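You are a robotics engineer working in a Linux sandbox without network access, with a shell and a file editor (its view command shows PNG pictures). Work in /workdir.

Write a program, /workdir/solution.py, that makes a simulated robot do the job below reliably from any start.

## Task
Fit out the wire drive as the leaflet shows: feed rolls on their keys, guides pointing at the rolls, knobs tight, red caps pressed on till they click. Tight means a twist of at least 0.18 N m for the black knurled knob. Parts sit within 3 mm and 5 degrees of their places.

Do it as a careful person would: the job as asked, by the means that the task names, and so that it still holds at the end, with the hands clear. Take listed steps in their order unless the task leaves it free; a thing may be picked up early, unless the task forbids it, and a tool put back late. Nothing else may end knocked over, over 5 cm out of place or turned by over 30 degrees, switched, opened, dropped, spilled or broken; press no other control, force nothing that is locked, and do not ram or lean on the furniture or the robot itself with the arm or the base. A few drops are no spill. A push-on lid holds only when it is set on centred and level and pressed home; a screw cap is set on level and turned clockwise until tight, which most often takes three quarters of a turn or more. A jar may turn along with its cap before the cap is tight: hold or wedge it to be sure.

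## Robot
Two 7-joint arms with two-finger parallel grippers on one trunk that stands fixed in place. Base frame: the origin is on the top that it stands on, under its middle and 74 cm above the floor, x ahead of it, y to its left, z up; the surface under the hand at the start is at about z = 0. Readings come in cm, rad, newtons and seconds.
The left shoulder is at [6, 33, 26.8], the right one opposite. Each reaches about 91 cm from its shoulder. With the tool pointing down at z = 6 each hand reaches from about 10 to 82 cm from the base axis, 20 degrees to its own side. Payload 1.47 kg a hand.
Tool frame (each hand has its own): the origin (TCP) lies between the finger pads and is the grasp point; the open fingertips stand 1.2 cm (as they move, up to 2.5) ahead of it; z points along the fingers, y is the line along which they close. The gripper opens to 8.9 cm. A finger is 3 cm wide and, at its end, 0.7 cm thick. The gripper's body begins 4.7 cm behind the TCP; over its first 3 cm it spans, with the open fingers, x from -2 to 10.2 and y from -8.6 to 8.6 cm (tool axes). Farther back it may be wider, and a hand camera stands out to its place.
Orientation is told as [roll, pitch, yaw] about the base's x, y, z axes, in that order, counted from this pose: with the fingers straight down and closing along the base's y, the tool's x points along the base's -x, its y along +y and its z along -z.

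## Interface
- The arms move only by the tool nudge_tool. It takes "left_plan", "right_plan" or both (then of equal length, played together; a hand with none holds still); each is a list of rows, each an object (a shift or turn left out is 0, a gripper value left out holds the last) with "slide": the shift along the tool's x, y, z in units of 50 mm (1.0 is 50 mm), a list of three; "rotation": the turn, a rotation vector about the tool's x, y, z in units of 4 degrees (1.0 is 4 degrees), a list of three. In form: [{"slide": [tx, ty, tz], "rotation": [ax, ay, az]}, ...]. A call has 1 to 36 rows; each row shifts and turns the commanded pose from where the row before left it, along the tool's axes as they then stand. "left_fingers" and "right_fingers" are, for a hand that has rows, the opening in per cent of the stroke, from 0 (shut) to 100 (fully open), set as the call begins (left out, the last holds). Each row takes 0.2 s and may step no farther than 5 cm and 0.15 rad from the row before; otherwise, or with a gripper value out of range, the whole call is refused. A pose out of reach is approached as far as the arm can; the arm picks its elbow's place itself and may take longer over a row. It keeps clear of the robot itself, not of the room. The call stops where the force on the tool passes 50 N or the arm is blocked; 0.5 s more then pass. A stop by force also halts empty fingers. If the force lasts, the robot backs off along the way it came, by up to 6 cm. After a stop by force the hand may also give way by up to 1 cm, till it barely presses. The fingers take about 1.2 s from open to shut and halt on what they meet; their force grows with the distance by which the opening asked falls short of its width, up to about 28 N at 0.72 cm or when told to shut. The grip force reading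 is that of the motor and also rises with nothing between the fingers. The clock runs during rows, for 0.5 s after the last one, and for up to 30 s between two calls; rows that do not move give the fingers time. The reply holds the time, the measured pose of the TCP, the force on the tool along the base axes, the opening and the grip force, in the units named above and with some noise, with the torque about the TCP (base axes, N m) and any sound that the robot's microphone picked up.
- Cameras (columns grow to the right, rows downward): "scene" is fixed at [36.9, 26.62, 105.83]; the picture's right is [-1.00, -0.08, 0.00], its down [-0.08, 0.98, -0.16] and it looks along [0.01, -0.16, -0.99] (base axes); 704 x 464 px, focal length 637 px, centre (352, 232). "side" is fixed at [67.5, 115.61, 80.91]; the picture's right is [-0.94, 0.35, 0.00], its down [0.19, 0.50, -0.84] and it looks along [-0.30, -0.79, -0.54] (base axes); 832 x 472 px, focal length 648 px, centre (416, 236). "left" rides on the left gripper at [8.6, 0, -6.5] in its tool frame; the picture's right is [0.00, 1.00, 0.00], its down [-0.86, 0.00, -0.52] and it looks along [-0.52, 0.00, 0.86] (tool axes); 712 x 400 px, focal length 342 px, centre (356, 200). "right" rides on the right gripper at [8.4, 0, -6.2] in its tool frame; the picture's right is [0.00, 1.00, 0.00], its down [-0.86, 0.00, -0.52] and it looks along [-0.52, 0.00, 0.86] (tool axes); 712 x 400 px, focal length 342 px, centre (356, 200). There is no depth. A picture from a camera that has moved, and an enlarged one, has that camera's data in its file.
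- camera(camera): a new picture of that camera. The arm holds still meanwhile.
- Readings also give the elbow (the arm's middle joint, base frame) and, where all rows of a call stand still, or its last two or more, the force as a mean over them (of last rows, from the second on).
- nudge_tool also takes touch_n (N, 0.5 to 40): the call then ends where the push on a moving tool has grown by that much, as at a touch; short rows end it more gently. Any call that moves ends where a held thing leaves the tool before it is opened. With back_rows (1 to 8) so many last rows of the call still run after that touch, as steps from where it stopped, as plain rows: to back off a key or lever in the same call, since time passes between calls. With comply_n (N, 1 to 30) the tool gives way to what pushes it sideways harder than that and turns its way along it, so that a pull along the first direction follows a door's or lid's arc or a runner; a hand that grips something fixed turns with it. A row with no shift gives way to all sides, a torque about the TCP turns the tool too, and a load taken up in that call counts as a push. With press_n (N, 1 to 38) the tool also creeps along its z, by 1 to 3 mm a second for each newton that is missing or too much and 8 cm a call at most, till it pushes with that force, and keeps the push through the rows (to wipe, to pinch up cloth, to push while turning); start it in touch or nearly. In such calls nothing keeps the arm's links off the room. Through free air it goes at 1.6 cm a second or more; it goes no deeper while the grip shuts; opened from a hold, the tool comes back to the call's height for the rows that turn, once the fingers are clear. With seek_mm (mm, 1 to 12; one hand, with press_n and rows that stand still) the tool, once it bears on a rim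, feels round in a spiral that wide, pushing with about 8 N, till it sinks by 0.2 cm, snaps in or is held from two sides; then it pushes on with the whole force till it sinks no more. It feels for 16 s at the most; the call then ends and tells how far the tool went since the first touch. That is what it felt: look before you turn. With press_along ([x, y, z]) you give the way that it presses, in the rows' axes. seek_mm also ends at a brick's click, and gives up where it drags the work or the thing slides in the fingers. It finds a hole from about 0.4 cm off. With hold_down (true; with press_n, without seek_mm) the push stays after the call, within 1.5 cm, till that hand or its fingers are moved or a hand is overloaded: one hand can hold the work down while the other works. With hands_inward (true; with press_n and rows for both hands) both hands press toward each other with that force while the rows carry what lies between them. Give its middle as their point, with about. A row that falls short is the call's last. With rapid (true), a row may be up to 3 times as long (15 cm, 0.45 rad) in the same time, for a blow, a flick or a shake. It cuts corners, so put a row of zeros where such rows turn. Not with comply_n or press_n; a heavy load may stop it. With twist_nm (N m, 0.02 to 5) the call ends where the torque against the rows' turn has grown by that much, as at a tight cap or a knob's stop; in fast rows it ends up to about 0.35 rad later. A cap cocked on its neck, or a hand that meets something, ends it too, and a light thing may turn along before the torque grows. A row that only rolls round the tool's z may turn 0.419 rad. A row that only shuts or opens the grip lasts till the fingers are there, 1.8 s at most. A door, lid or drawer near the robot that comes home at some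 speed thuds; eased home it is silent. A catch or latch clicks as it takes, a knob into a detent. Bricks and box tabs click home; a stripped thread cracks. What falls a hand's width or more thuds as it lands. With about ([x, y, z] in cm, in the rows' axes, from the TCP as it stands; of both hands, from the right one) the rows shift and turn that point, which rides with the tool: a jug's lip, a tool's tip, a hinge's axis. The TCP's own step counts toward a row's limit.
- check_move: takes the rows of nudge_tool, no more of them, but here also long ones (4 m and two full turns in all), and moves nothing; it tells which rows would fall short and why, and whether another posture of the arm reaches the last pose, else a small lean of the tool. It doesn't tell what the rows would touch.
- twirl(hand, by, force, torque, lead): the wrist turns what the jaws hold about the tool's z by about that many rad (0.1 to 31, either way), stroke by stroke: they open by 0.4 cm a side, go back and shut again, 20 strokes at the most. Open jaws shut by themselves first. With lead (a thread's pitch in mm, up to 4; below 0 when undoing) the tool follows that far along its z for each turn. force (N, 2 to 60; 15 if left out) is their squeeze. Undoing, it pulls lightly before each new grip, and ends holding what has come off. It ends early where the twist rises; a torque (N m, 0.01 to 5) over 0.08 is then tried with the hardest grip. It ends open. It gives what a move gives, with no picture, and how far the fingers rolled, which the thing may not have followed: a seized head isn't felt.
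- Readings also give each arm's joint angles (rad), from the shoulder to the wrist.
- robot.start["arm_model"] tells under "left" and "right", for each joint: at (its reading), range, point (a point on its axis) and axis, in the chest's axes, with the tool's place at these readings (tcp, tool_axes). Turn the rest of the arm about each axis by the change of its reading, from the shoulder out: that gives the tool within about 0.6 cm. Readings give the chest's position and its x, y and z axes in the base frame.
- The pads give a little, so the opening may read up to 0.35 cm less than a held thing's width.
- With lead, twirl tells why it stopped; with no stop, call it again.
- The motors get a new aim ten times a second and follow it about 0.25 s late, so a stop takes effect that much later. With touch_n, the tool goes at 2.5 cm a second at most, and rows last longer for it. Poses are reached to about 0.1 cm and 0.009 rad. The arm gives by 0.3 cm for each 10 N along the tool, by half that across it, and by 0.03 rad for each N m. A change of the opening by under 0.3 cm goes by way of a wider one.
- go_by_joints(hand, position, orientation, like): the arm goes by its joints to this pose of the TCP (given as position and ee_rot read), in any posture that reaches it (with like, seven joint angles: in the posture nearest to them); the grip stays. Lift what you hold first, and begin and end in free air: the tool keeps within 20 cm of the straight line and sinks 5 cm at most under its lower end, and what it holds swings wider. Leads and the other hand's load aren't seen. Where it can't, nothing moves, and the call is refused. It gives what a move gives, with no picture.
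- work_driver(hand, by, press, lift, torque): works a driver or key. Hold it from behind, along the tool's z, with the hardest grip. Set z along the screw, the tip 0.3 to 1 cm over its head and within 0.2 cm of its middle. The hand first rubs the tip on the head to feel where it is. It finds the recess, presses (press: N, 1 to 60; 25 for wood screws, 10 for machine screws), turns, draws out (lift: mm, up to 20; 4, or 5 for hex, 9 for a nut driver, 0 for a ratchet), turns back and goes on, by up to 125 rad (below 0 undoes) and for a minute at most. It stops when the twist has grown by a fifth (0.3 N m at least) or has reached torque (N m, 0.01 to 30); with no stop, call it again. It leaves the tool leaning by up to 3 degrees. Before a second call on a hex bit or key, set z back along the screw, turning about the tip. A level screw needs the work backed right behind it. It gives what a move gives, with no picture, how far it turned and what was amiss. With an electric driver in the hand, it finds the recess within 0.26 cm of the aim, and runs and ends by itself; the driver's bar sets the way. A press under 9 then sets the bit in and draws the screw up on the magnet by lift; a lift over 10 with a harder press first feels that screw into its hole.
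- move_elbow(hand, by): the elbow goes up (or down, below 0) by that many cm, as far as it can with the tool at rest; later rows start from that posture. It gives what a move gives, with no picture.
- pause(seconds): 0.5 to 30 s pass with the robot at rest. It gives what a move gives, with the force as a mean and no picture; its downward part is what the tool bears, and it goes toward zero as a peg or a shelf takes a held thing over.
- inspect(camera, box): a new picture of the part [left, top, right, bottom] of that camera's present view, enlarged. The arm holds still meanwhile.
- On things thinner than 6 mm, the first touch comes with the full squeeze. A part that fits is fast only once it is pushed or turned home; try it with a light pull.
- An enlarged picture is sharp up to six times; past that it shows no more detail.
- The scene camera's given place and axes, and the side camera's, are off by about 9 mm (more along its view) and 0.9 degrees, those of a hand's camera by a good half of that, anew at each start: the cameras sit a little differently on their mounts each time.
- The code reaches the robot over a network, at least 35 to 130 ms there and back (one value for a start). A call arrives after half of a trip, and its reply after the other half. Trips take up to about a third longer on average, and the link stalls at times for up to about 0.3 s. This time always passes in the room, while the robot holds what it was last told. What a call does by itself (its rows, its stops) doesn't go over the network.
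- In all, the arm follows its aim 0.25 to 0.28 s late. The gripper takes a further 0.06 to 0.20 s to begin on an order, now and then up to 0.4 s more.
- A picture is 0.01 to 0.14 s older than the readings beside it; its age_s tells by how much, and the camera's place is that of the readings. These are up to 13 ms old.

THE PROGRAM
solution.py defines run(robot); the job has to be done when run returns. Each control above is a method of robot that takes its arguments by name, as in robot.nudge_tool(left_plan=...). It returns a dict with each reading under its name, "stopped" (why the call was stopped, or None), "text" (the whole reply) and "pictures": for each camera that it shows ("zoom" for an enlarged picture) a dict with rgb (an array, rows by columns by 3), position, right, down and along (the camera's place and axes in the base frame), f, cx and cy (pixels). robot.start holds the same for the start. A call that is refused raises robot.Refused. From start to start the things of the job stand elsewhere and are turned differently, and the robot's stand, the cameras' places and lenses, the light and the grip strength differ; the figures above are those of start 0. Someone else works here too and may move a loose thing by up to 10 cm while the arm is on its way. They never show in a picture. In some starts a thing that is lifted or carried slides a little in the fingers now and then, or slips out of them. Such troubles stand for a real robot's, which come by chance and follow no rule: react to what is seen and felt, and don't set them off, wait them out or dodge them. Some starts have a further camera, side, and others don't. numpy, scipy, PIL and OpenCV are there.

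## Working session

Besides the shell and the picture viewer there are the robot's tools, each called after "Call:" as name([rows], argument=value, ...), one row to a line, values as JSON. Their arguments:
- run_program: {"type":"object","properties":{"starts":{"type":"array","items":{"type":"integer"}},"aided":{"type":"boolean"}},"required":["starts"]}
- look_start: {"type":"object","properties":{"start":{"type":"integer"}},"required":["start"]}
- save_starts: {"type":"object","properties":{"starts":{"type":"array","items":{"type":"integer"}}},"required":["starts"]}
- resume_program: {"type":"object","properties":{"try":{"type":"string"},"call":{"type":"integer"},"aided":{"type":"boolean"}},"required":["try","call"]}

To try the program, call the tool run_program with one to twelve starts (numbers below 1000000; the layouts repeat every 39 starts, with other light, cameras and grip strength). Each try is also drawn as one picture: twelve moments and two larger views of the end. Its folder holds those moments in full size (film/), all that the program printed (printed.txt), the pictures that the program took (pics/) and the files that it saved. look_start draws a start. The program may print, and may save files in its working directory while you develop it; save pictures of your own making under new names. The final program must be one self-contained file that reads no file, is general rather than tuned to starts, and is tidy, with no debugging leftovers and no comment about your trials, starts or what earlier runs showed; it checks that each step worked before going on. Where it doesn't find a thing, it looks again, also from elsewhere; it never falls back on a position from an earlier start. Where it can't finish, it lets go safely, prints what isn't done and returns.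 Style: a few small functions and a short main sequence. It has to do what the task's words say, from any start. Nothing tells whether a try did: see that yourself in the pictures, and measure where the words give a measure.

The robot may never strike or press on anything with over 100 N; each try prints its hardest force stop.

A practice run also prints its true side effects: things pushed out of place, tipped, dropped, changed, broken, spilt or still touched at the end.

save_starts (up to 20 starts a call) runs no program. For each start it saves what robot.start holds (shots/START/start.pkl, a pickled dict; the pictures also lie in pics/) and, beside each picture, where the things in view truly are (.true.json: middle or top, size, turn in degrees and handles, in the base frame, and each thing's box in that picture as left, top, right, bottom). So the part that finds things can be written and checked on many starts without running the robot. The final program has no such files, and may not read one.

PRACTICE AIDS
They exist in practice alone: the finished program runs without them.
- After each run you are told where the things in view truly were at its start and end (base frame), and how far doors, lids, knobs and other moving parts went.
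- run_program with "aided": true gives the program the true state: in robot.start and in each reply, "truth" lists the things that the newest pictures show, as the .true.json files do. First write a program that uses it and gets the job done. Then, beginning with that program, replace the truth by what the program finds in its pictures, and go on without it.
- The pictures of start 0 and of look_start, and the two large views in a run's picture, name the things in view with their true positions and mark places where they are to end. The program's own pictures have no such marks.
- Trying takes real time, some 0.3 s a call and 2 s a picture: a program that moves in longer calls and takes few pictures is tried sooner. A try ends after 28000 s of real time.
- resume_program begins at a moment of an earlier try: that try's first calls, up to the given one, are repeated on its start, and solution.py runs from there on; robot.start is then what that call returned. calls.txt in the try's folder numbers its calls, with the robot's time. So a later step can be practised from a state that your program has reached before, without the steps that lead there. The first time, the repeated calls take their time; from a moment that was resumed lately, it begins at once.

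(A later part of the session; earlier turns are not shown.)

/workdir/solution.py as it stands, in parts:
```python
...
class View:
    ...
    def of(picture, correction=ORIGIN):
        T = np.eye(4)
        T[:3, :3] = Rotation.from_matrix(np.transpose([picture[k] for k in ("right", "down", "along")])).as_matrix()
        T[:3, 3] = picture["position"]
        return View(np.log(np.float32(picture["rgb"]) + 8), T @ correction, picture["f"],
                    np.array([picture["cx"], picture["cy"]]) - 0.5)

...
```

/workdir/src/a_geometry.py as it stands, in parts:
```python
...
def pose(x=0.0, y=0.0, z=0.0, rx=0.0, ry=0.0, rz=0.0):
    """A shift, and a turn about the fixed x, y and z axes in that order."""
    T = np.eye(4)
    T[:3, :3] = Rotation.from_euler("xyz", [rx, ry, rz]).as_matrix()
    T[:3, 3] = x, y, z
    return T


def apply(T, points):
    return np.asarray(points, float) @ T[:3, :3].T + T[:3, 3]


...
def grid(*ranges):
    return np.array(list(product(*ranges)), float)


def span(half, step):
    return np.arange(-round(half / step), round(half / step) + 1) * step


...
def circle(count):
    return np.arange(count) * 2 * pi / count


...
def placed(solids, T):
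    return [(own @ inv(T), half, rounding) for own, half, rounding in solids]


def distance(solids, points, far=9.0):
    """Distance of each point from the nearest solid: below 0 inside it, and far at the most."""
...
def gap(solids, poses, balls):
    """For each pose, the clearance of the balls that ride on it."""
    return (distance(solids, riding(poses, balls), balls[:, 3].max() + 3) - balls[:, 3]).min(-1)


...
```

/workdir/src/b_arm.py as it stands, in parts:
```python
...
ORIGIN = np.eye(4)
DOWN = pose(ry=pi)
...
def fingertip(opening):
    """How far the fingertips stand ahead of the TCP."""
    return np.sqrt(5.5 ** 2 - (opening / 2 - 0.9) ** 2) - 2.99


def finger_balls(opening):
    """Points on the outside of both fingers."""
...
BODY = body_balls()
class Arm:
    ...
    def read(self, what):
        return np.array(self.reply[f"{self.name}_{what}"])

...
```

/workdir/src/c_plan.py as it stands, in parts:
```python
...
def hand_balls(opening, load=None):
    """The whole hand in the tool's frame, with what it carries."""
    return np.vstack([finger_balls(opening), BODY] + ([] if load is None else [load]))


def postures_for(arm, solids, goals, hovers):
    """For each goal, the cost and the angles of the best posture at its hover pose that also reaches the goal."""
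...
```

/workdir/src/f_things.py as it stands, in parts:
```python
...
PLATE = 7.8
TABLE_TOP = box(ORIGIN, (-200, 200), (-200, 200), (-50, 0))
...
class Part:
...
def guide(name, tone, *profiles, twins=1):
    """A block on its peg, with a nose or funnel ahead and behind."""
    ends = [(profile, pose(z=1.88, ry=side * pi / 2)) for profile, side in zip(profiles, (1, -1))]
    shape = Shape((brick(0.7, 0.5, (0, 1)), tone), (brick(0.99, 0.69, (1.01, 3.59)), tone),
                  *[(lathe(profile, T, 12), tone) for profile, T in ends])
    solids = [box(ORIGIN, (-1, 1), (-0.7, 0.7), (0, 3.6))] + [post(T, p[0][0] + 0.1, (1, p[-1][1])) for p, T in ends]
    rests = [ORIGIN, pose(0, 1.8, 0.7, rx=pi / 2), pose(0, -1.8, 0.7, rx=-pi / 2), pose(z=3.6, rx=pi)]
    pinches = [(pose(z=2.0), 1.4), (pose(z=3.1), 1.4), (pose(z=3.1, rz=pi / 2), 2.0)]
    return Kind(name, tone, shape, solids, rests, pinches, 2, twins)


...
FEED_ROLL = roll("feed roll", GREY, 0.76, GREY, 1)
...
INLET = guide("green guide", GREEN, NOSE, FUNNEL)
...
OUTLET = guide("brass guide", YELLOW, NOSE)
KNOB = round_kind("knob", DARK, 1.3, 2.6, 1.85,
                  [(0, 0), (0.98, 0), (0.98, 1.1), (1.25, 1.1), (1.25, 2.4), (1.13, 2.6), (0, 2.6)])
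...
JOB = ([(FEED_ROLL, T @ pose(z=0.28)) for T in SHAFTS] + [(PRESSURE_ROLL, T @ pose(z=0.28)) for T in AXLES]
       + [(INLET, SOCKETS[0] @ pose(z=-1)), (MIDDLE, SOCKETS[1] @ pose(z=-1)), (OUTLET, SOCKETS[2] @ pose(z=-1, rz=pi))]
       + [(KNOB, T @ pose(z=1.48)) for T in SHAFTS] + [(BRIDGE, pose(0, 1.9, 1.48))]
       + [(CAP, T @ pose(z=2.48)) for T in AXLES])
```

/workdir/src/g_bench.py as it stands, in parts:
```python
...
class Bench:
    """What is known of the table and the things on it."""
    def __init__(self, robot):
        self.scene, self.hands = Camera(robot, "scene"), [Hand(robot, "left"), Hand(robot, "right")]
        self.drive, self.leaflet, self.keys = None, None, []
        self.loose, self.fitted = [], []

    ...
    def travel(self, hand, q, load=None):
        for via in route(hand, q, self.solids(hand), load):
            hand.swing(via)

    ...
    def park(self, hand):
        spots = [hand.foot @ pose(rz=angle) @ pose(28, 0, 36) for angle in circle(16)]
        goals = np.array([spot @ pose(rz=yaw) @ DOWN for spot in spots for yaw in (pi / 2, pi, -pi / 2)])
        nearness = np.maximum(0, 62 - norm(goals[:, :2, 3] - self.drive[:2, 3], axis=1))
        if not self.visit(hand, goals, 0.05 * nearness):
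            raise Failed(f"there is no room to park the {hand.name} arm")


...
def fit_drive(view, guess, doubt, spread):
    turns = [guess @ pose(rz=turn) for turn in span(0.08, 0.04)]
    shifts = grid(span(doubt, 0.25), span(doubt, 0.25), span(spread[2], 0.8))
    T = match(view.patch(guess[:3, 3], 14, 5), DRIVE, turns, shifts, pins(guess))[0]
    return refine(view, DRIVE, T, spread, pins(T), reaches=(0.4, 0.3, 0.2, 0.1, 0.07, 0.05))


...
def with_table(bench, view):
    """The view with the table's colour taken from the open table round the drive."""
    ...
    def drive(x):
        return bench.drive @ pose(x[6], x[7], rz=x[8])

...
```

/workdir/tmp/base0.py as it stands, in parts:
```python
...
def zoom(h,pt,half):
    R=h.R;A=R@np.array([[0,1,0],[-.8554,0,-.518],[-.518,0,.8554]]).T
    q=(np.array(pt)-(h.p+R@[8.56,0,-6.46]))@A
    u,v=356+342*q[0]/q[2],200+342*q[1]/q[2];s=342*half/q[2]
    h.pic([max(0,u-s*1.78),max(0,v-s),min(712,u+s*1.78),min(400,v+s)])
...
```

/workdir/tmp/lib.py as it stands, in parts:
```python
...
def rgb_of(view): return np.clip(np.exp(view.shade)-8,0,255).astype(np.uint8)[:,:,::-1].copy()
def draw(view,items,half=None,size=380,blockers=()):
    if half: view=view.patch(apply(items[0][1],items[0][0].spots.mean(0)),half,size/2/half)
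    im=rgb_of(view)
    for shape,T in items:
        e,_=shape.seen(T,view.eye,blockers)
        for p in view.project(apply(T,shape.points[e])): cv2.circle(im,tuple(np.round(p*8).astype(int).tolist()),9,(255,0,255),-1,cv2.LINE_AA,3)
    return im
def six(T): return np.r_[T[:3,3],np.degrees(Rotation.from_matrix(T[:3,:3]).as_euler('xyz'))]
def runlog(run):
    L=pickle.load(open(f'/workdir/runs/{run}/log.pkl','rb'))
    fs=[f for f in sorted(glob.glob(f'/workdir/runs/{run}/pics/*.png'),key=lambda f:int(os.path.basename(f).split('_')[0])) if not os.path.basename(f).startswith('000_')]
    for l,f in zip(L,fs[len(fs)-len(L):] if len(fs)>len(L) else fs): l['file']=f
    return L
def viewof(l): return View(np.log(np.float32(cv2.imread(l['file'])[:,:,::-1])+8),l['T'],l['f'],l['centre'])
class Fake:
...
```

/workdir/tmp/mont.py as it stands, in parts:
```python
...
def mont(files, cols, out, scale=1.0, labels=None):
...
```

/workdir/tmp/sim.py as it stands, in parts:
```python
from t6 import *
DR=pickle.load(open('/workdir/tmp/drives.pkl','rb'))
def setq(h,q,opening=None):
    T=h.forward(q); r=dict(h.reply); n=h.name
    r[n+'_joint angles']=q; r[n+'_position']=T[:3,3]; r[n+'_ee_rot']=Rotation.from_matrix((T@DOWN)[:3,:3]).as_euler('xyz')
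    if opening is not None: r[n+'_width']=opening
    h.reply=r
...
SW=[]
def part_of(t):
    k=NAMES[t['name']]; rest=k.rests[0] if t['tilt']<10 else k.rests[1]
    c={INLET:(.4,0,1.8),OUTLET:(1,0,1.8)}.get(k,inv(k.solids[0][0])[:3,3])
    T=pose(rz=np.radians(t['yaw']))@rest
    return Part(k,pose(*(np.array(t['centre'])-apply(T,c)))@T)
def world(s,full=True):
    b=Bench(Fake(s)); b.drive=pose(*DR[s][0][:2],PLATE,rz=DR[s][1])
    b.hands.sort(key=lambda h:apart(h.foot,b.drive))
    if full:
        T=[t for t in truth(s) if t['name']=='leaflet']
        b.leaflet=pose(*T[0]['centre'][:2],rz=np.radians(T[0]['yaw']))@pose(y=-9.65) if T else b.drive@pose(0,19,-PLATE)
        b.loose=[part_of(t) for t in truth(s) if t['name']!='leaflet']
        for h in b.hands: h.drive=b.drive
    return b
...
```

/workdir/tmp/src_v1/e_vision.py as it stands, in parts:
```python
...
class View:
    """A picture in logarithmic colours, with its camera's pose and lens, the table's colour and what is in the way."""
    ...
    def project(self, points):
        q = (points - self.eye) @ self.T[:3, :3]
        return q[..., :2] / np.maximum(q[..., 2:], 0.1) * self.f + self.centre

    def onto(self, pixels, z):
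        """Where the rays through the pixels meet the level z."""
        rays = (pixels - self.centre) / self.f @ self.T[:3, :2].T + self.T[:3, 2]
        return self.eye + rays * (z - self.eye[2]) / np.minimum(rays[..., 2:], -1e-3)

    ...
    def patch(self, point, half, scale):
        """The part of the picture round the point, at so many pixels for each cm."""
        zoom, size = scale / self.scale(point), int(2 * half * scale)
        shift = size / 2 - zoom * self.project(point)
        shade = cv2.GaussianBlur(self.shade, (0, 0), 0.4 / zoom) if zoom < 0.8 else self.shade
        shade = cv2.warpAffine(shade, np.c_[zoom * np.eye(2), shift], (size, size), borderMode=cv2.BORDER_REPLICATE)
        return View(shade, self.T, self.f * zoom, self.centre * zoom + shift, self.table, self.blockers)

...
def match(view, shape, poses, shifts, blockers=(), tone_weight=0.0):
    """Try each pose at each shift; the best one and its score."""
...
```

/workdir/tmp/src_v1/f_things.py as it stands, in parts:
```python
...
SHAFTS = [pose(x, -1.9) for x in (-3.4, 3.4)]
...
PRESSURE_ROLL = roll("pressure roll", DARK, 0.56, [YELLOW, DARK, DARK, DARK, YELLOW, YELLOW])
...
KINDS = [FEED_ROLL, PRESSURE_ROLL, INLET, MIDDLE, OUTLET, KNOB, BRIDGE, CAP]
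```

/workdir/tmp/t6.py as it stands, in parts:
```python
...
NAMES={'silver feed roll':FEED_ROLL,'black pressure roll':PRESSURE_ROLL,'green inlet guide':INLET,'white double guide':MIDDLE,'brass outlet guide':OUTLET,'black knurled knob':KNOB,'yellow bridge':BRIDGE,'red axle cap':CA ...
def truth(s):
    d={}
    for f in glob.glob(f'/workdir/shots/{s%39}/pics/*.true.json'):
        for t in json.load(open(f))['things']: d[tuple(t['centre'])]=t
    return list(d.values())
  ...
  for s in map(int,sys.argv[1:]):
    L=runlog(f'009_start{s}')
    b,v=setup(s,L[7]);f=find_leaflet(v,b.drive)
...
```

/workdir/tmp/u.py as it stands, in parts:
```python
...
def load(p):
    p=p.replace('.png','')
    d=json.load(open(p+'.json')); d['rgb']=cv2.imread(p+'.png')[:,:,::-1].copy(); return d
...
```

View /workdir/tmp/m1.png

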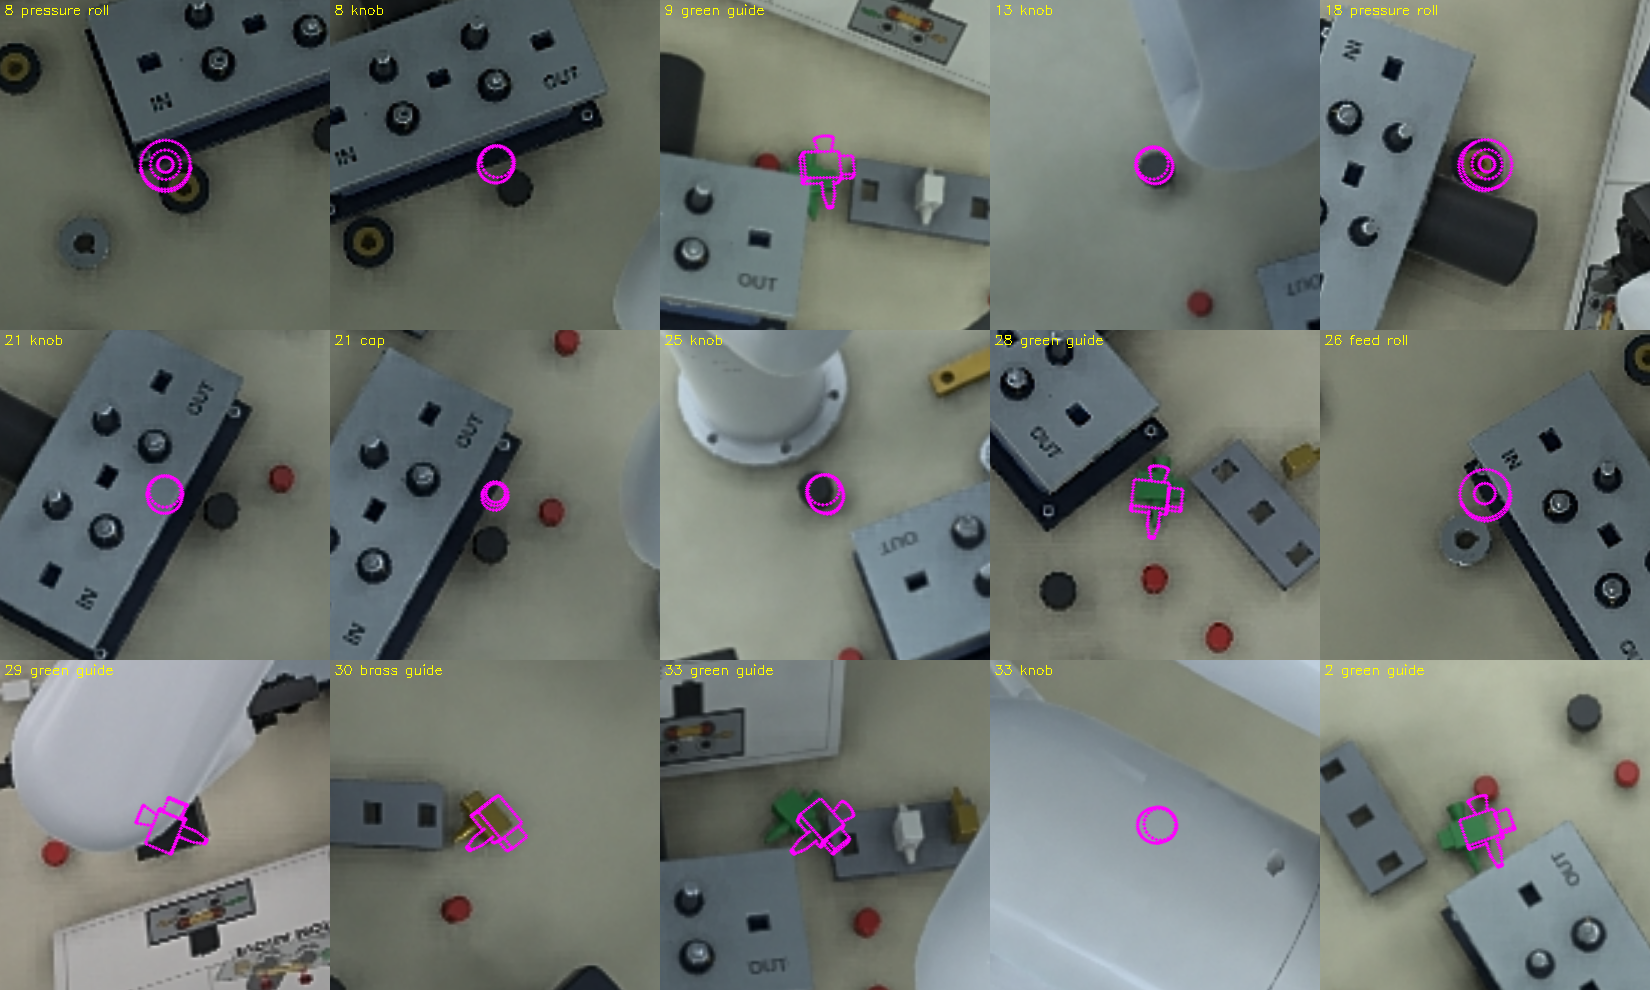

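```bash
cd /workdir && export OMP_NUM_THREADS=1 && python3 - <<'EOF'
p='src/f_things.py'; s=open(p).read()
s=s.replace("""    pinches = [(pose(z=2.0), 1.4), (pose(z=3.1), 1.4), (pose(z=3.1, rz=pi / 2), 2.0)]
""","""    pinches = [(pose(z=2.0), 1.4), (pose(z=3.1), 1.4), (pose(z=3.1, rz=pi / 2), 2.0),
               (pose(z=1.8, rx=pi / 2), 3.6), (pose(z=1.8, rx=-pi / 2), 3.6)]
""")
open(p,'w').write(s)
EOF
cat > src/i_grasp.py <<'EOF'
# ---------------------------------------------------------------- planning a transfer

PLAY = 0.6  # how much wider than a part the fingers open round it
LIFT, DROP = 1.3, 4.5  # how far the hand goes straight up or down where it takes a part, and where it leaves it
TILTS = [0] + [side * tilt for tilt in (0.25, 0.52, 0.79, 1.05, 1.3, pi / 2, 2.1, 2.36) for side in (1, -1)]


@dataclass
class Transfer:
    """A hand's way of taking a part to a goal: the tool's pose in the part's frame, and the postures at both ends."""
    hand: Hand
    grasp: np.ndarray
    width: float
    goal: np.ndarray
    pick: np.ndarray
    place: np.ndarray


def on_drive(T):
    return T[2, 3] > PLATE - 2


def grasps(kind):
    """Cost, width and tool poses of each way to hold the part, the plainest first."""
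    ways = []
    for (rank, (pinch, width)), tilt, aside in product(enumerate(kind.pinches), TILTS, (0, 0.6, -0.6, 1.1, -1.1)):
        tool = pinch @ pose(ry=tilt) @ DOWN @ pose(aside, 0, 0.45 - fingertip(width))
        ways.append((0.8 * rank + 4 * abs(tilt) + 1.5 * abs(aside), width,
                     np.array([pose(rz=spin) for spin in circle(kind.spins)]) @ tool))
    return sorted(ways, key=lambda way: way[0])


def backed_off(tool, rise, length=6.0):
    """The tool so far on its way out from the work: straight up by rise, then back along itself."""
    return pose(z=min(rise, length)) @ tool @ pose(z=min(0, rise - length))


def crowding(solids, tools, rise, width):
    """The cost of having the hand so near other things on its way out from each of the tool poses."""
    cost, fingers = np.full(len(tools), np.inf), finger_balls(width + PLAY)
    free = (np.abs(tools[:, 2, 1]) < 0.1) & (gap([TABLE_TOP], tools, hand_balls(width)) > 0.12)
    if free.any():
        way = np.array([backed_off(tools[free], rise, length) for length in (0, 0.3, 0.6, 1, 1.5, 2, 3, 4.5, 6)])
        room = np.minimum(gap(solids[1:], way, fingers), gap(solids, way, BODY) - 0.3).min(0)
        cost[free] = np.where(room > 0.08, 3 * np.maximum(0, 0.8 - room), np.inf)
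    return cost


def plan_transfer(bench, hand, part, goals):
    """The best way for the hand to take the part straight to one of the goals, or None."""
    kind, solids, best, lowest = part.kind, bench.solids(hand, part), None, np.inf
    poses, rises = [part.pose, *goals], [LIFT] + [DROP] * len(goals)
    unfit = np.where(np.subtract.outer(range(kind.spins), range(kind.spins)) % (kind.spins // kind.twins), np.inf, 0)

    def totals(costs):
        return costs[0][:, None] + costs[1:, None] + unfit

    for plainness, width, tools in grasps(kind)[:1 if kind is KNOB and on_drive(goals[0]) else None]:
        if plainness > lowest - 1.5:
            break
        costs, postures = np.full((len(poses), kind.spins), np.inf), np.zeros((len(poses), kind.spins, 7))
        for cost, T, rise in zip(costs, poses, rises):
            if T is part.pose or np.isfinite(costs[0]).any():
                cost[:] = crowding(solids + hand.column + placed(kind.solids[1:], T), T @ tools, rise, width)
        for cost, q, T, rise in zip(costs, postures, poses, rises):
            free = np.isfinite(cost)
            if free.any() and np.isfinite(totals(costs)).any():
                effort, q[free] = postures_for(hand, solids, T @ tools[free], backed_off(T @ tools[free], rise))
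                cost[free] += effort
        total = plainness + totals(costs)
        n, i, k = np.unravel_index(total.argmin(), total.shape)
        if total.min() < lowest:
            lowest = total.min()
            best = Transfer(hand, tools[i], width, goals[n] @ tools[k] @ inv(tools[i]), postures[0, i], postures[n + 1, k])
    return best


def free_spot(bench, hand):
    """A place on the table with room all round, within easy reach of the hand and of the drive's hand."""
    points = apply(bench.drive, grid(span(32, 2), span(16, 2), [-PLATE]))
    room = distance(bench.solids(hand)[1:] + hand.column, points[:, None] + [(0, 0, 1), (0, 0, 10)], 15)
    reach = [np.abs(norm(points - arm.foot[:3, 3], axis=1) - 40) for arm in (hand, bench.hands[0])]
    return points[np.argmax(np.minimum(room, (8, 15)).sum(1) - 0.2 * np.max(reach, 0))]


def detours(bench, hand, part):
    """Poses at a free spot from which the part is easier to take: upright ones first, then lying ones."""
    spot = free_spot(bench, hand)
    turns = circle(4) + bench.chance.random() * pi / 2
    return [[pose(*spot, rz=turn) @ rest for rest in rests for turn in turns[:1 if part.kind.twins > 2 and not lying else 4]]
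            for lying, rests in enumerate((part.kind.rests[:1], part.kind.rests[1:3]))]


EOF
sed -i 's/        self.loose, self.fitted = \[\], \[\]/        self.loose, self.fitted, self.chance = [], [], np.random.default_rng(0)/' src/g_bench.py
cat > tmp/fixdrives.py <<'EOF'
from t6 import *
from scipy.optimize import least_squares
out={}
D=pickle.load(open('/workdir/tmp/drives.pkl','rb'))
for s in D:
    b=Bench(Fake(s)); v=b.scene.first
    th=[t for t in json.load(open(glob.glob(f'shots/{s}/pics/*scene.true.json')[0]))['things'] if t['name']!='leaflet']
    P=np.array([t['centre'] for t in th]); key=[k for k in th[0] if 'box' in k][0]; U=np.array([np.reshape(t[key],(2,2)).mean(0)-.5 for t in th])
    def e(x): return np.r_[(View(v.shade,v.T@pose(*x),v.f,v.centre).project(P)-U).ravel(),x/[.6,.6,1.2,.012,.012,.012]*.6]
    r=least_squares(e,np.zeros(6),loss='soft_l1'); v2=View(v.shade,v.T@pose(*r.x),v.f,v.centre)
    g=pose(*v2.onto(v.project(D[s][0]),PLATE),rz=D[s][1]-r.x[5])
    f=fit_drive(v2,g,1.0,(1,1,0,0,0,.1))
    sides={}
    for t in truth(s):
        if t['tilt']>10 and t['name']!='leaflet':
            k=NAMES[t['name']]; v2.table=with_table(type('B',(),dict(drive=f.pose,fixtures=lambda:[],hands=[])),v2).table; sc=[]
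            for rest in k.rests[1:3]:
                c={INLET:(.4,0,1.8),OUTLET:(1,0,1.8)}[k]; T=pose(rz=np.radians(t['yaw']))@rest; T=pose(*(np.array(t['centre'])-apply(T,c)))@T
                sc.append(match(v2.patch(T[:3,3],8,9),k.shape,[T],grid(span(.3,.15),span(.3,.15),[0]),(),.35)[1])
            sides[t['name']]=1+int(np.argmax(sc)); print(sc)
    out[s]=(f.pose,r.x,sides); print(s,six(f.pose)[[0,1,5]].round(1),round(f.support,2),np.median(np.abs(r.fun)).round(2),end=' | ')
pickle.dump(out,open('tmp/drives2.pkl','wb'))
EOF
python3 tmp/fixdrives.py
python3 - <<'EOF'
p='/workdir/tmp/sim.py'; s=open(p).read()
s=s.replace("drives.pkl","drives2.pkl").replace("def part_of(t):","def part_of(t,side=1):").replace("else k.rests[1]","else k.rests[side]")
s=s.replace("b.drive=pose(*DR[s][0][:2],PLATE,rz=DR[s][1])","b.drive=DR[s][0]; b.scene.correction=pose(*DR[s][1])").replace("part_of(t) for","part_of(t,DR[s][2].get(t['name'],1)) for")
open(p,'w').write(s)
EOF
cat > tmp/t11.py <<'EOF'
from sim import *
from multiprocessing import Pool
def work(s):
    b=world(s); b.park(b.hands[1]); t0=time.time(); out=[]; rng=np.random.default_rng(s)
    for kind,seat in JOB:
        goal=b.drive@seat@pose(rz=rng.uniform(0,6.3)*(kind is FEED_ROLL))
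        parts=[p for p in b.loose if p.kind is kind]
        if not parts: out.append('?'); b.fitted.append(Part(kind,goal)); continue
        p=parts[0]; txt=''
        for n in range(4):
            tr=None
            for h in b.hands:
                if h is not b.hands[0]: b.park(b.hands[0])
                for goals in [[goal],*detours(b,h,p)]:
                    tr=tr or plan_transfer(b,h,p,goals)
                if tr: break
            if not tr: txt+=f"[{kind.name} NONE {apply(inv(b.drive),p.middle).round(1)}]"; break
            tilt=[np.degrees(np.arccos(np.clip(-(T@tr.grasp)[2,2],-1,1))) for T in (p.pose,tr.goal)]
            txt+=('O' if h is b.hands[1] else '')+(f"{tilt[0]:.0f}" if abs(tilt[0]-tilt[1])<1 else f"{tilt[0]:.0f}/{tilt[1]:.0f}")
            try:
                setq(h,h.q,tr.width+PLAY); b.travel(h,tr.pick); b.loose.remove(p); b.travel(h,tr.place,np.c_[apply(inv(tr.grasp),kind.shape.spots[::4]),np.full(50,.1)])
                if h is b.hands[1]: b.park(h)
            except Failed as f: txt+=f'[{kind.name} {f}]'; break
            if on_drive(tr.goal): break
            p=Part(kind,tr.goal); b.loose.append(p); txt+=f'({kind.name})>'
        out.append(txt)
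        if p in b.loose: b.loose.remove(p)
        b.fitted.append(Part(kind,goal))
    print(s,round(time.time()-t0),' '.join(out),flush=True)
if __name__=='__main__':
    with Pool(2) as p: p.map(work,list(map(int,sys.argv[1:])) or list(DR),1)
EOF
time python3 tmp/t11.py 2 8 9 13 18 21 25 26 28 29 30 33 5 22
```

```text
0 [  32.9   16.7 -134.8] 0.95 0.31 | 1 [ 32.9 -16.6 -45.2] 0.93 0.32 | [np.float32(0.49083406), np.float32(0.5951983)]
2 [ 32.9 -23.7 -45.5] 0.95 0.26 | 3 [ 33.  -16.6 -45.2] 0.94 0.23 | 4 [  32.8   23.6 -135.3] 0.98 0.25 | 5 [ 25.9  -9.6 -44.6] 0.9 0.14 | 6 [  33.    16.6 -134.9] 0.92 0.38 | Traceback (most recent call last):
  File "/workdir/tmp/fixdrives.py", line 8, in <module>
    P=np.array([t['centre'] for t in th]); key=[k for k in th[0] if 'box' in k][0]; U=np.array([np.reshape(t[key],(2,2)).mean(0)-.5 for t in th])
                                                                                                           ~^^^^^
KeyError: 'box'
Traceback (most recent call last):
  File "/workdir/tmp/t11.py", line 1, in <module>
    from sim import *
  File "/workdir/tmp/sim.py", line 2, in <module>
    DR=pickle.load(open('/workdir/tmp/drives2.pkl','rb'))
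                   ~~~~^^^^^^^^^^^^^^^^^^^^^^^^^^^^^^^^^
FileNotFoundError: [Errno 2] No such file or directory: '/workdir/tmp/drives2.pkl'

real	0m1.172s
user	0m1.062s
sys	0m0.084s
```

```bash
cd /workdir && export OMP_NUM_THREADS=1 && sed -i "s/\['things'\] if t\['name'\]!='leaflet'\]/['things'] if t['name']!='leaflet' and 'box' in t]/" tmp/fixdrives.py && python3 tmp/fixdrives.py && time python3 tmp/t11.py 2 8 9 13 18 21 25 26 28 29 30 33 5 22
```

```text
0 [  32.9   16.7 -134.8] 0.95 0.31 | 1 [ 32.9 -16.6 -45.2] 0.93 0.32 | [np.float32(0.49083406), np.float32(0.5951983)]
2 [ 32.9 -23.7 -45.5] 0.95 0.26 | 3 [ 33.  -16.6 -45.2] 0.94 0.23 | 4 [  32.8   23.6 -135.3] 0.98 0.25 | 5 [ 25.9  -9.6 -44.6] 0.9 0.14 | 6 [  33.    16.6 -134.9] 0.92 0.38 | 7 [ 31.5 -20.  -90. ] 0.96 0.22 | 8 [ 31.6 -20.  -89.6] 0.96 0.33 | [np.float32(0.36069524), np.float32(0.38704368)]
9 [ 25.7  -9.6 -44.8] 0.83 0.38 | 10 [ 32.9 -23.7 -44.9] 0.96 0.18 | 11 [  32.9   16.7 -134.4] 0.89 0.2 | 12 [ 31.6 -25.  -90.1] 0.88 0.31 | 13 [ 26.4 -25.  -89.6] 0.95 0.27 | 14 [ 25.8  -9.6 -44.8] 0.95 0.28 | 15 [ 31.5 -20.  -90.4] 0.87 0.23 | 16 [ 32.8 -23.7 -45.1] 0.98 0.25 | 17 [ 32.8 -23.7 -45. ] 0.96 0.46 | 18 [  32.9   23.8 -135.2] 0.95 0.18 | 19 [ 32.9 -23.6 -44.2] 0.82 0.19 | 20 [ 32.9 -16.6 -45.3] 0.97 0.23 | 21 [ 31.5 -25.  -89.8] 0.95 0.29 | 22 [ 26.6 -20.1 -89.5] 0.86 0.35 | 23 [ 32.8 -23.7 -45.2] 0.95 0.25 | 24 [ 32.9 -23.7 -45.2] 0.94 0.25 | 25 [ 26.5 -20.  -90.5] 0.85 0.37 | 26 [  32.8   23.7 -135.4] 0.95 0.27 | 27 [ 32.9 -16.6 -44.9] 0.95 0.14 | [np.float32(0.59621274), np.float32(0.5215013)]
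28 [ 31.5 -25.1 -89.9] 0.89 0.14 | [np.float32(0.1526995), np.float32(0.15726477)]
29 [ 31.5 -25.  -89.9] 0.94 0.15 | [np.float32(0.53654456), np.float32(0.6204854)]
30 [  33.    16.7 -135.1] 0.9 0.59 | 31 [ 25.9  -9.6 -44.8] 0.94 0.38 | 32 [  32.9   23.8 -135.1] 0.97 0.23 | [np.float32(0.58128107), np.float32(0.5362705)]
33 [ 31.6 -24.9 -90.1] 0.91 0.3 | 34 [ 31.5 -20.  -89.8] 0.89 0.2 | 36 [ 31.4 -25.  -90.1] 0.89 0.25 | 37 [ 31.5 -20.  -89.7] 0.94 0.29 | 38 [ 31.5 -25.  -90.5] 0.96 0.28 | 8 17 0 0 0 0 0 0 0 0 ? 0 0 0
2 24 0 0 0 0 [green guide NONE [15.1  1.4 -7.1]] 0 0 0 0 0 0 0
13 14 0 14 0 0 0 0 0 0 14(knob)>0 0 0 0
9 19 0 14 0 0 [green guide NONE [11.9  7.2 -7.1]] 0 0 0 0 0 0 0
18 12 0 0 [pressure roll NONE [-5.   8.6 -7.2]] 0 0 0 0 0 0 0 0 0
21 16 0 0 0 0 0 0 0 0 0 0 0 0
26 10 0 0 0 0 0 0 0 0 0 0 0 0
25 19 0 0 0 0 0 0 0 14(knob)>0 0 0 0 0
28 17 0 0 0 0 [green guide NONE [13.9  2.5 -7.1]] 0 0 0 0 0 0 0
29 17 0 0 0 0 0(green guide)>60/30 0 0 0 0 0 0 0
30 17 0 0 0 0 0 0 0(brass guide)>60/30 0 0 0 0 0
33 21 0 0 0 0 0(green guide)>0(green guide)>60/30 0 0 0 14(knob)>0 0 0 0
5 15 0 60 0 0 0 0 0 0 0 0 0 0
22 12 0 60 0 0 0 0 0 0 0 0 0 0
real	2m9.225s
user	4m13.486s
sys	0m0.488s
```

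```bash
cd /workdir && export OMP_NUM_THREADS=1 && cat > tmp/t13.py <<'EOF'
from sim import *
cases=[(2,INLET,(15.1,1.4)),(9,INLET,(11.9,7.2)),(28,INLET,(13.9,2.5)),(18,PRESSURE_ROLL,(-5,8.6))]
ims=[]
for s,k,xy in cases:
    b=world(s); b.park(b.hands[1]); h=b.hands[0]
    p=min(b.loose,key=lambda p:norm(apply(inv(b.drive),p.middle)[:2]-xy))
    b.loose=[x for x in b.loose if KINDS.index(x.kind)>=KINDS.index(k)]
    S=b.solids(h,p)+h.column+placed(k.solids[1:],p.pose); R=[]
    for pl,w,tools in grasps(k):
        T=p.pose@tools; ok=(np.abs(T[:,2,1])<.1)&(gap([TABLE_TOP],T,hand_balls(w))>.12)
        for t in T[ok]:
            way=np.array([backed_off(t,LIFT,l) for l in (0,.3,.6,1,1.5,2,3,4.5,6)])
            f,bd=gap(S[1:],way,finger_balls(w+PLAY)).min(),gap(S,way,BODY).min()-.3
            R.append((min(f,bd),f,bd,pl,w,t,way))
    R.sort(key=lambda r:-r[0]); print(s,'leaflet',six(inv(b.drive)@b.leaflet)[[0,1,5]].round(1))
    for r in R[:5]:
        g=[min(gap([x],r[6],finger_balls(r[4]+PLAY)).min(),gap([x],r[6],BODY).min()-.3) for x in S[1:]]
        print('  ',np.round(r[:5],2),'z',(inv(b.drive)@r[5])[:3,2].round(2),'solid',np.argmin(g)+1,postures_for(h,b.solids(h,p),r[5][None],backed_off(r[5],LIFT)[None])[0])
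    for cam in ('scene','side'):
        if cam not in Fake(s).start['pictures']: ims.append(np.zeros((5,5,3),np.uint8)); continue
        v=View.of(Fake(s).start['pictures'][cam],b.scene.correction if cam=='scene' else ORIGIN)
        ims.append(draw(v,[(k.shape,p.pose)],11,400) if cam=='scene' else rgb_of(v.patch(p.middle,11,18)))
mont(ims,4,'tmp/m1.png',1)
EOF
python3 tmp/t13.py
```

```text
2 leaflet [-11.4  18.8  -8.5]
   [0.06 0.06 1.8  9.05 3.6 ] z [-0.85  0.19 -0.5 ] solid 7 [0.471]
   [ 0.06  0.06  1.9  13.25  3.6 ] z [-0.84  0.19 -0.5 ] solid 7 [0.47]
   [0.04 0.04 2.36 5.05 3.6 ] z [-0.24  0.05 -0.97] solid 7 [0.249]
   [0.04 0.04 1.24 5.85 3.6 ] z [-0.24  0.05 -0.97] solid 7 [0.375]
   [0.01 0.01 1.38 2.4  3.6 ] z [-0.  0. -1.] solid 7 [0.267]
9 leaflet [  7.   20.5 -14.2]
   [-0.19 -0.17 -0.19  5.33  2.  ] z [-0.85 -0.16 -0.5 ] solid 17 [0.525]
   [-0.24 -0.24  0.91  7.88  2.  ] z [-0. -0. -1.] solid 56 [0.394]
   [-0.32 -0.32  0.42  8.78  2.  ] z [-0. -0. -1.] solid 56 [0.394]
   [-0.32 -0.32  0.05  9.53  2.  ] z [-0. -0. -1.] solid 56 [0.394]
   [-0.37 -0.37  1.93  8.45  2.  ] z [-0.26 -0.05 -0.96] solid 56 [0.418]
28 leaflet [ 0. 19.  0.]
   [-0.27 -0.27  0.82  9.05  3.6 ] z [-0.6   0.62 -0.5 ] solid 7 [0.63]
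   [-0.28 -0.28  0.88 13.25  3.6 ] z [-0.6   0.62 -0.5 ] solid 7 [0.63]
   [-0.7  -0.32 -0.7   9.53  2.  ] z [-0.  0. -1.] solid 4 [0.666]
   [-0.7  -0.32 -0.7   9.53  2.  ] z [-0.  0. -1.] solid 4 [0.541]
   [-0.74 -0.44 -0.74  8.78  2.  ] z [-0.  0. -1.] solid 4 [0.709]
18 leaflet [-7.1 17.3  6.2]
   [-0.73 -0.73 -0.66  5.85  3.6 ] z [ 0.74 -0.46 -0.5 ] solid 6 [inf]
   [-0.74 -0.74  0.33  5.85  3.6 ] z [ 0.83 -0.25 -0.5 ] solid 4 [0.574]
   [-1.12 -1.12 -0.11  1.65  3.6 ] z [ 0. -0. -1.] solid 6 [0.291]
   [-1.12 -1.12 -0.61  1.65  3.6 ] z [-0.  0. -1.] solid 6 [0.893]
   [-1.3  -1.3  -0.36  0.9   3.6 ] z [ 0. -0. -1.] solid 6 [0.291]
```

View /workdir/tmp/m1.png

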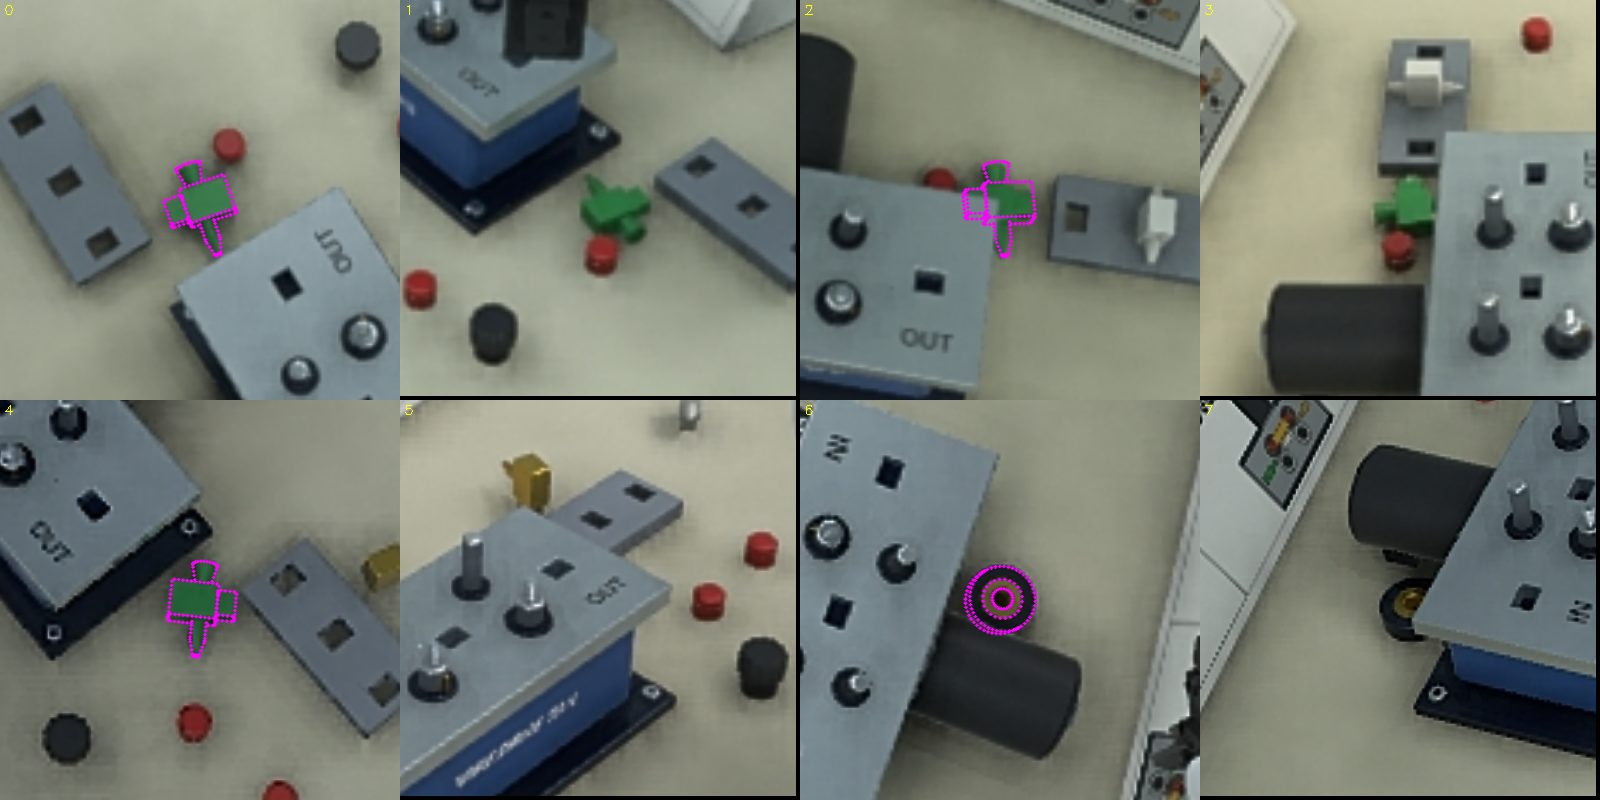

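```bash
cd /workdir && sed -n 1,30p runs/009_start0/trace.txt | cut -c1-220; head -c 2500 runs/008_start0/printed.txt
```

```text
1 camera {'camera': 'scene'} pic 0
2 inspect {'camera': 'scene', 'box': [256, 191, 492, 346]} pic 1
3 go_by_joints {'hand': 'right'} 34.6 [18.91, 7.7, 53.92] [0.333, -0.164, 0.422] [0.2, 0.9, -0.8] [-0.02, 0.01, 0.0] 8.86 None {}
4 go_by_joints {'hand': 'right'} 36.7 [-7.32, -8.9, 69.04] [0.662, -0.344, 0.927] [0.8, 0.1, 0.0] [0.02, -0.03, 0.02] 8.86 None {}
5 go_by_joints {'hand': 'right'} 39.1 [-19.84, -22.21, 36.0] [0.0, -0.004, 1.18] [0.3, -1.0, 0.1] [-0.01, 0.0, -0.02] 8.86 None {}
6 nudge_tool {} 39.9 [-19.84, -22.2, 36.0] [0.0, -0.004, 1.18] [0.0, -0.9, 0.0] [-0.02, -0.01, 0.01] 8.86 None {"right joints allow a turn about the tool's z of": [6.109, -1.571]}
7 go_by_joints {'hand': 'left'} 43.8 [40.55, 27.66, 25.1] [0.007, -0.002, -3.016] [0.0, 0.2, -0.7] [-0.02, -0.02, 0.0] 8.88 None {}
8 go_by_joints {'hand': 'left'} 47.5 [33.64, 15.87, 16.23] [0.002, 0.0, 0.243] [0.2, 0.9, -0.3] [-0.03, -0.01, 0.01] 8.88 None {}
9 nudge_tool {} 48.2 [33.63, 15.87, 16.28] [0.002, 0.0, 0.243] [0.0, -0.3, 0.2] [0.01, 0.0, -0.03] 8.88 None {"left joints allow a turn about the tool's z of": [0.524, -5.585]}
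10 inspect {'camera': 'left', 'box': [94, 53, 615, 346]} pic 2
11 go_by_joints {'hand': 'left'} 52.7 [34.26, 15.58, 16.28] [0.001, -0.002, 1.813] [0.1, 0.5, -0.9] [-0.02, 0.01, -0.02] 8.88 None {}
12 nudge_tool {} 53.5 [34.27, 15.58, 16.31] [0.002, -0.002, 1.812] [0.5, 0.9, -0.2] [0.0, 0.0, 0.04] 8.88 None {"left joints allow a turn about the tool's z of": [2.269, -4.538]}
13 inspect {'camera': 'left', 'box': [94, 52, 616, 345]} pic 3
14 go_by_joints {'hand': 'left'} 57.7 [34.56, 16.18, 16.27] [0.001, -0.002, -2.894] [0.2, -0.5, 0.2] [0.0, 0.0, 0.01] 8.88 None {}
15 nudge_tool {} 58.5 [34.57, 16.18, 16.28] [0.001, -0.002, -2.895] [0.7, 0.1, 0.6] [0.04, 0.01, -0.03] 8.88 None {"left joints allow a turn about the tool's z of": [4.712, -3.142]}
16 inspect {'camera': 'left', 'box': [94, 52, 616, 345]} pic 4
17 go_by_joints {'hand': 'left'} 62.5 [33.97, 16.48, 16.35] [0.003, 0.0, -1.328] [0.1, 0.5, -0.3] [0.01, 0.04, 0.03] 8.88 None {}
18 nudge_tool {} 63.3 [33.96, 16.49, 16.25] [0.002, 0.0, -1.328] [-0.3, -0.8, 0.2] [0.02, -0.01, -0.03] 8.88 None {"left joints allow a turn about the tool's z of": [6.283, -1.571]}
19 inspect {'camera': 'left', 'box': [93, 53, 616, 346]} pic 5
20 go_by_joints {'hand': 'left'} 66.3 [41.27, 15.81, 33.21] [0.002, -0.199, -1.08] [-0.3, -0.2, 0.8] [0.0, 0.01, 0.01] 8.88 None {}
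21 nudge_tool {} 67.1 [41.24, 15.8, 33.19] [0.002, -0.199, -1.08] [-0.3, 0.4, 0.4] [0.0, -0.01, -0.02] 8.88 None {"left joints allow a turn about the tool's z of": [6.283, -0.873]}
22 camera {'camera': 'scene'} pic 6
23 camera {'camera': 'left'} pic 7
24 go_by_joints {'hand': 'left'} 70.7 [33.87, 3.71, 26.95] [0.031, 0.129, -1.817] [-0.4, -0.1, 1.1] [0.07, 0.01, 0.03] 8.88 None {}
25 go_by_joints {'hand': 'left'} 72.3 [22.07, -7.45, 21.16] [-0.004, 0.503, -2.623] [-0.4, -0.2, -0.3] [0.01, -0.03, 0.01] 8.88 None {}
26 nudge_tool {} 73.1 [22.08, -7.42, 21.16] [-0.002, 0.501, -2.621] [-0.3, -0.2, 0.0] [0.02, 0.0, 0.01] 8.88 None {"left joints allow a turn about the tool's z of": [5.061, -0.873]}
27 camera {'camera': 'left'} pic 8
28 go_by_joints {'hand': 'left'} 75.6 [11.9, -10.55, 57.99] [0.843, 0.03, -2.903] [-0.5, 0.3, 0.2] [0.03, -0.01, -0.01] 8.88 None {}
29 go_by_joints {'hand': 'left'} 77.1 [6.02, 9.56, 33.99] [0.002, 0.499, 3.136] [-0.4, 0.3, -0.9] [0.0, -0.02, -0.02] 8.88 None {}
30 go_by_joints {'hand': 'left'} 78.3 [6.08, 9.53, 21.21] [-0.002, 0.501, 3.138] [0.8, -0.2, 0.8] [0.01, 0.05, -0.01] 8.88 None {}
right [32.3 17.1 16.5] vias 1 dt 2.2 q [ 1.045  0.375  0.051  1.735 -0.023  1.033 -1.436] dq 0.051 err 0.09
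right [35.7 16.9 16.1] vias 1 dt 2.0 q [ 0.827  0.675  0.133  1.279  0.215  1.468 -2.351] dq 0.047 err 0.02
right [30.2 14.7 15.9] vias 1 dt 2.2 q [ 1.025  0.145  0.12   2.161 -0.305  0.6   -2.37 ] dq 0.042 err 0.04
right [33.4 16.  16.5] vias 1 dt 5.9 q [ 1.08   0.361 -0.021  1.756  0.01   1.025  1.998] dq 0.021 err 0.06
right [29.  -7.2  9.2] vias 1 dt 4.5 q [ 0.85  -0.281  0.063  2.875  1.684  0.222  1.157] dq 0.011 err 0.12
right [30.2 -3.3 17.1] vias 1 dt 4.3 q [ 0.555 -0.466  0.314  2.773  0.707  0.492 -0.988] dq 0.012 err 0.07
right [29.9 -2.7  9.2] vias 1 dt 3.3 q [ 1.121  0.18   0.045  2.281 -0.579  1.094 -0.653] dq 0.051 err 0.05
right [32.  -5.5 11.2] vias 2 dt 5.8 q [ 0.977  0.01   0.047  2.405 -0.511  0.972  2.307] dq 0.021 err 0.05
right [ 21.6 -22.2   8.2] vias 1 dt 3.8 q [ 0.218 -0.401 -0.112  2.932  0.461  1.073  0.545] dq 0.013 err 0.04
right [ 14.8 -16.1  16.1] vias 1 dt 3.8 q [ 1.375 -0.768  0.129  2.875 -0.279  1.314  2.309] dq 0.064 err 0.02
right [14.5 -2.6  9.2] vias 1 dt 3.5 q [ 0.956 -0.319  0.087  2.88   1.096  0.677  0.993] dq 0.024 err 0.03
right [11.9  0.5 17.1] vias 1 dt 4.0 q [ 1.025 -0.531  0.182  2.773  0.71   0.799 -1.562] dq 0.022 err 0.04
right [28.1 -6.7  8.7] vias 1 dt 3.6 q [ 0.499 -0.038  0.068  2.588  0.78   0.902  0.768] dq 0.018 err 0.06
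right [25.7 -4.2 10.7] vias 2 dt 5.8 q [ 0.646 -0.166  0.108  2.634  0.672  0.812 -2.101] dq 0.053 err 0.02
right [ 30. -35.  30.] vias 1 dt 2.6 q [-8.400e-02 -8.460e-01  0.000e+00  2.512e+00  2.000e-03  1.473e+00
 -2.438e+00] dq 0.004 err 0.04
left [13.3  7.7  9.1] vias 2 dt 76.9 q [ 1.302  0.042  0.079  2.438 -0.117  1.26  -0.119] dq 0.067 err 0.06
left [16. 42. 10.] vias 1 dt 6.5 q [ 0.321 -0.654 -0.682  2.915  2.594 -0.84   0.133] dq 0.012 err 0.11
can True
None [-0.09  0.05 -0.16] [ 0.438 -0.353 -0.871  2.958  2.538 -0.49   0.141]
stopped in row 14 (left hand): the force on the tool changed by as much as was asked; the commanded pose now lies on the row's line, as far along as the tool got [15.92 42.02  2.45] [0.1 0.1 0. ]
[15.92 42.01  2.45] [ 0.2 -0.1 -0.3]
left [29.3  9.  17.6] vias 1 dt 5.8 q [ 7.98e-01 -4.00e-01  2.00e-03  2.59e+00  2.00e-03  9.49e-01  1.20e-02] dq 0.006 err 0.05
can True
None [ 0.01 -0.02  0.02] [ 0.791 -0.264  0.009  2.686  0.007  0.719  0.009]
stopped in row 11 (left hand): the force on the tool changed by as much as was asked; the commanded po
```

```bash
cd /workdir && export OMP_NUM_THREADS=1 && cat > tmp/t14.py <<'EOF'
from t6 import *
ims=[]
for s in (0,5,13,30):
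    L=runlog(f'009_start{s}'); D=L[7]['drive']
    for l in L[2:6]:
        v=viewof(l)
        f=fit_drive(v,D,3,(1,1,1.6,.05,.05,.1))
        for T in SHAFTS: ims.append(rgb_of(v.patch(apply(f.pose@T,(0,0,1)),2,45)))
for f in sorted(glob.glob('runs/007_start0/pics/*zoom.png'))[:12]: ims.append(cv2.resize(cv2.imread(f)[:,156:556],(180,180)))
mont(ims,8,'tmp/m1.png',1)
EOF
python3 tmp/t14.py
```

```text
(no output)
```

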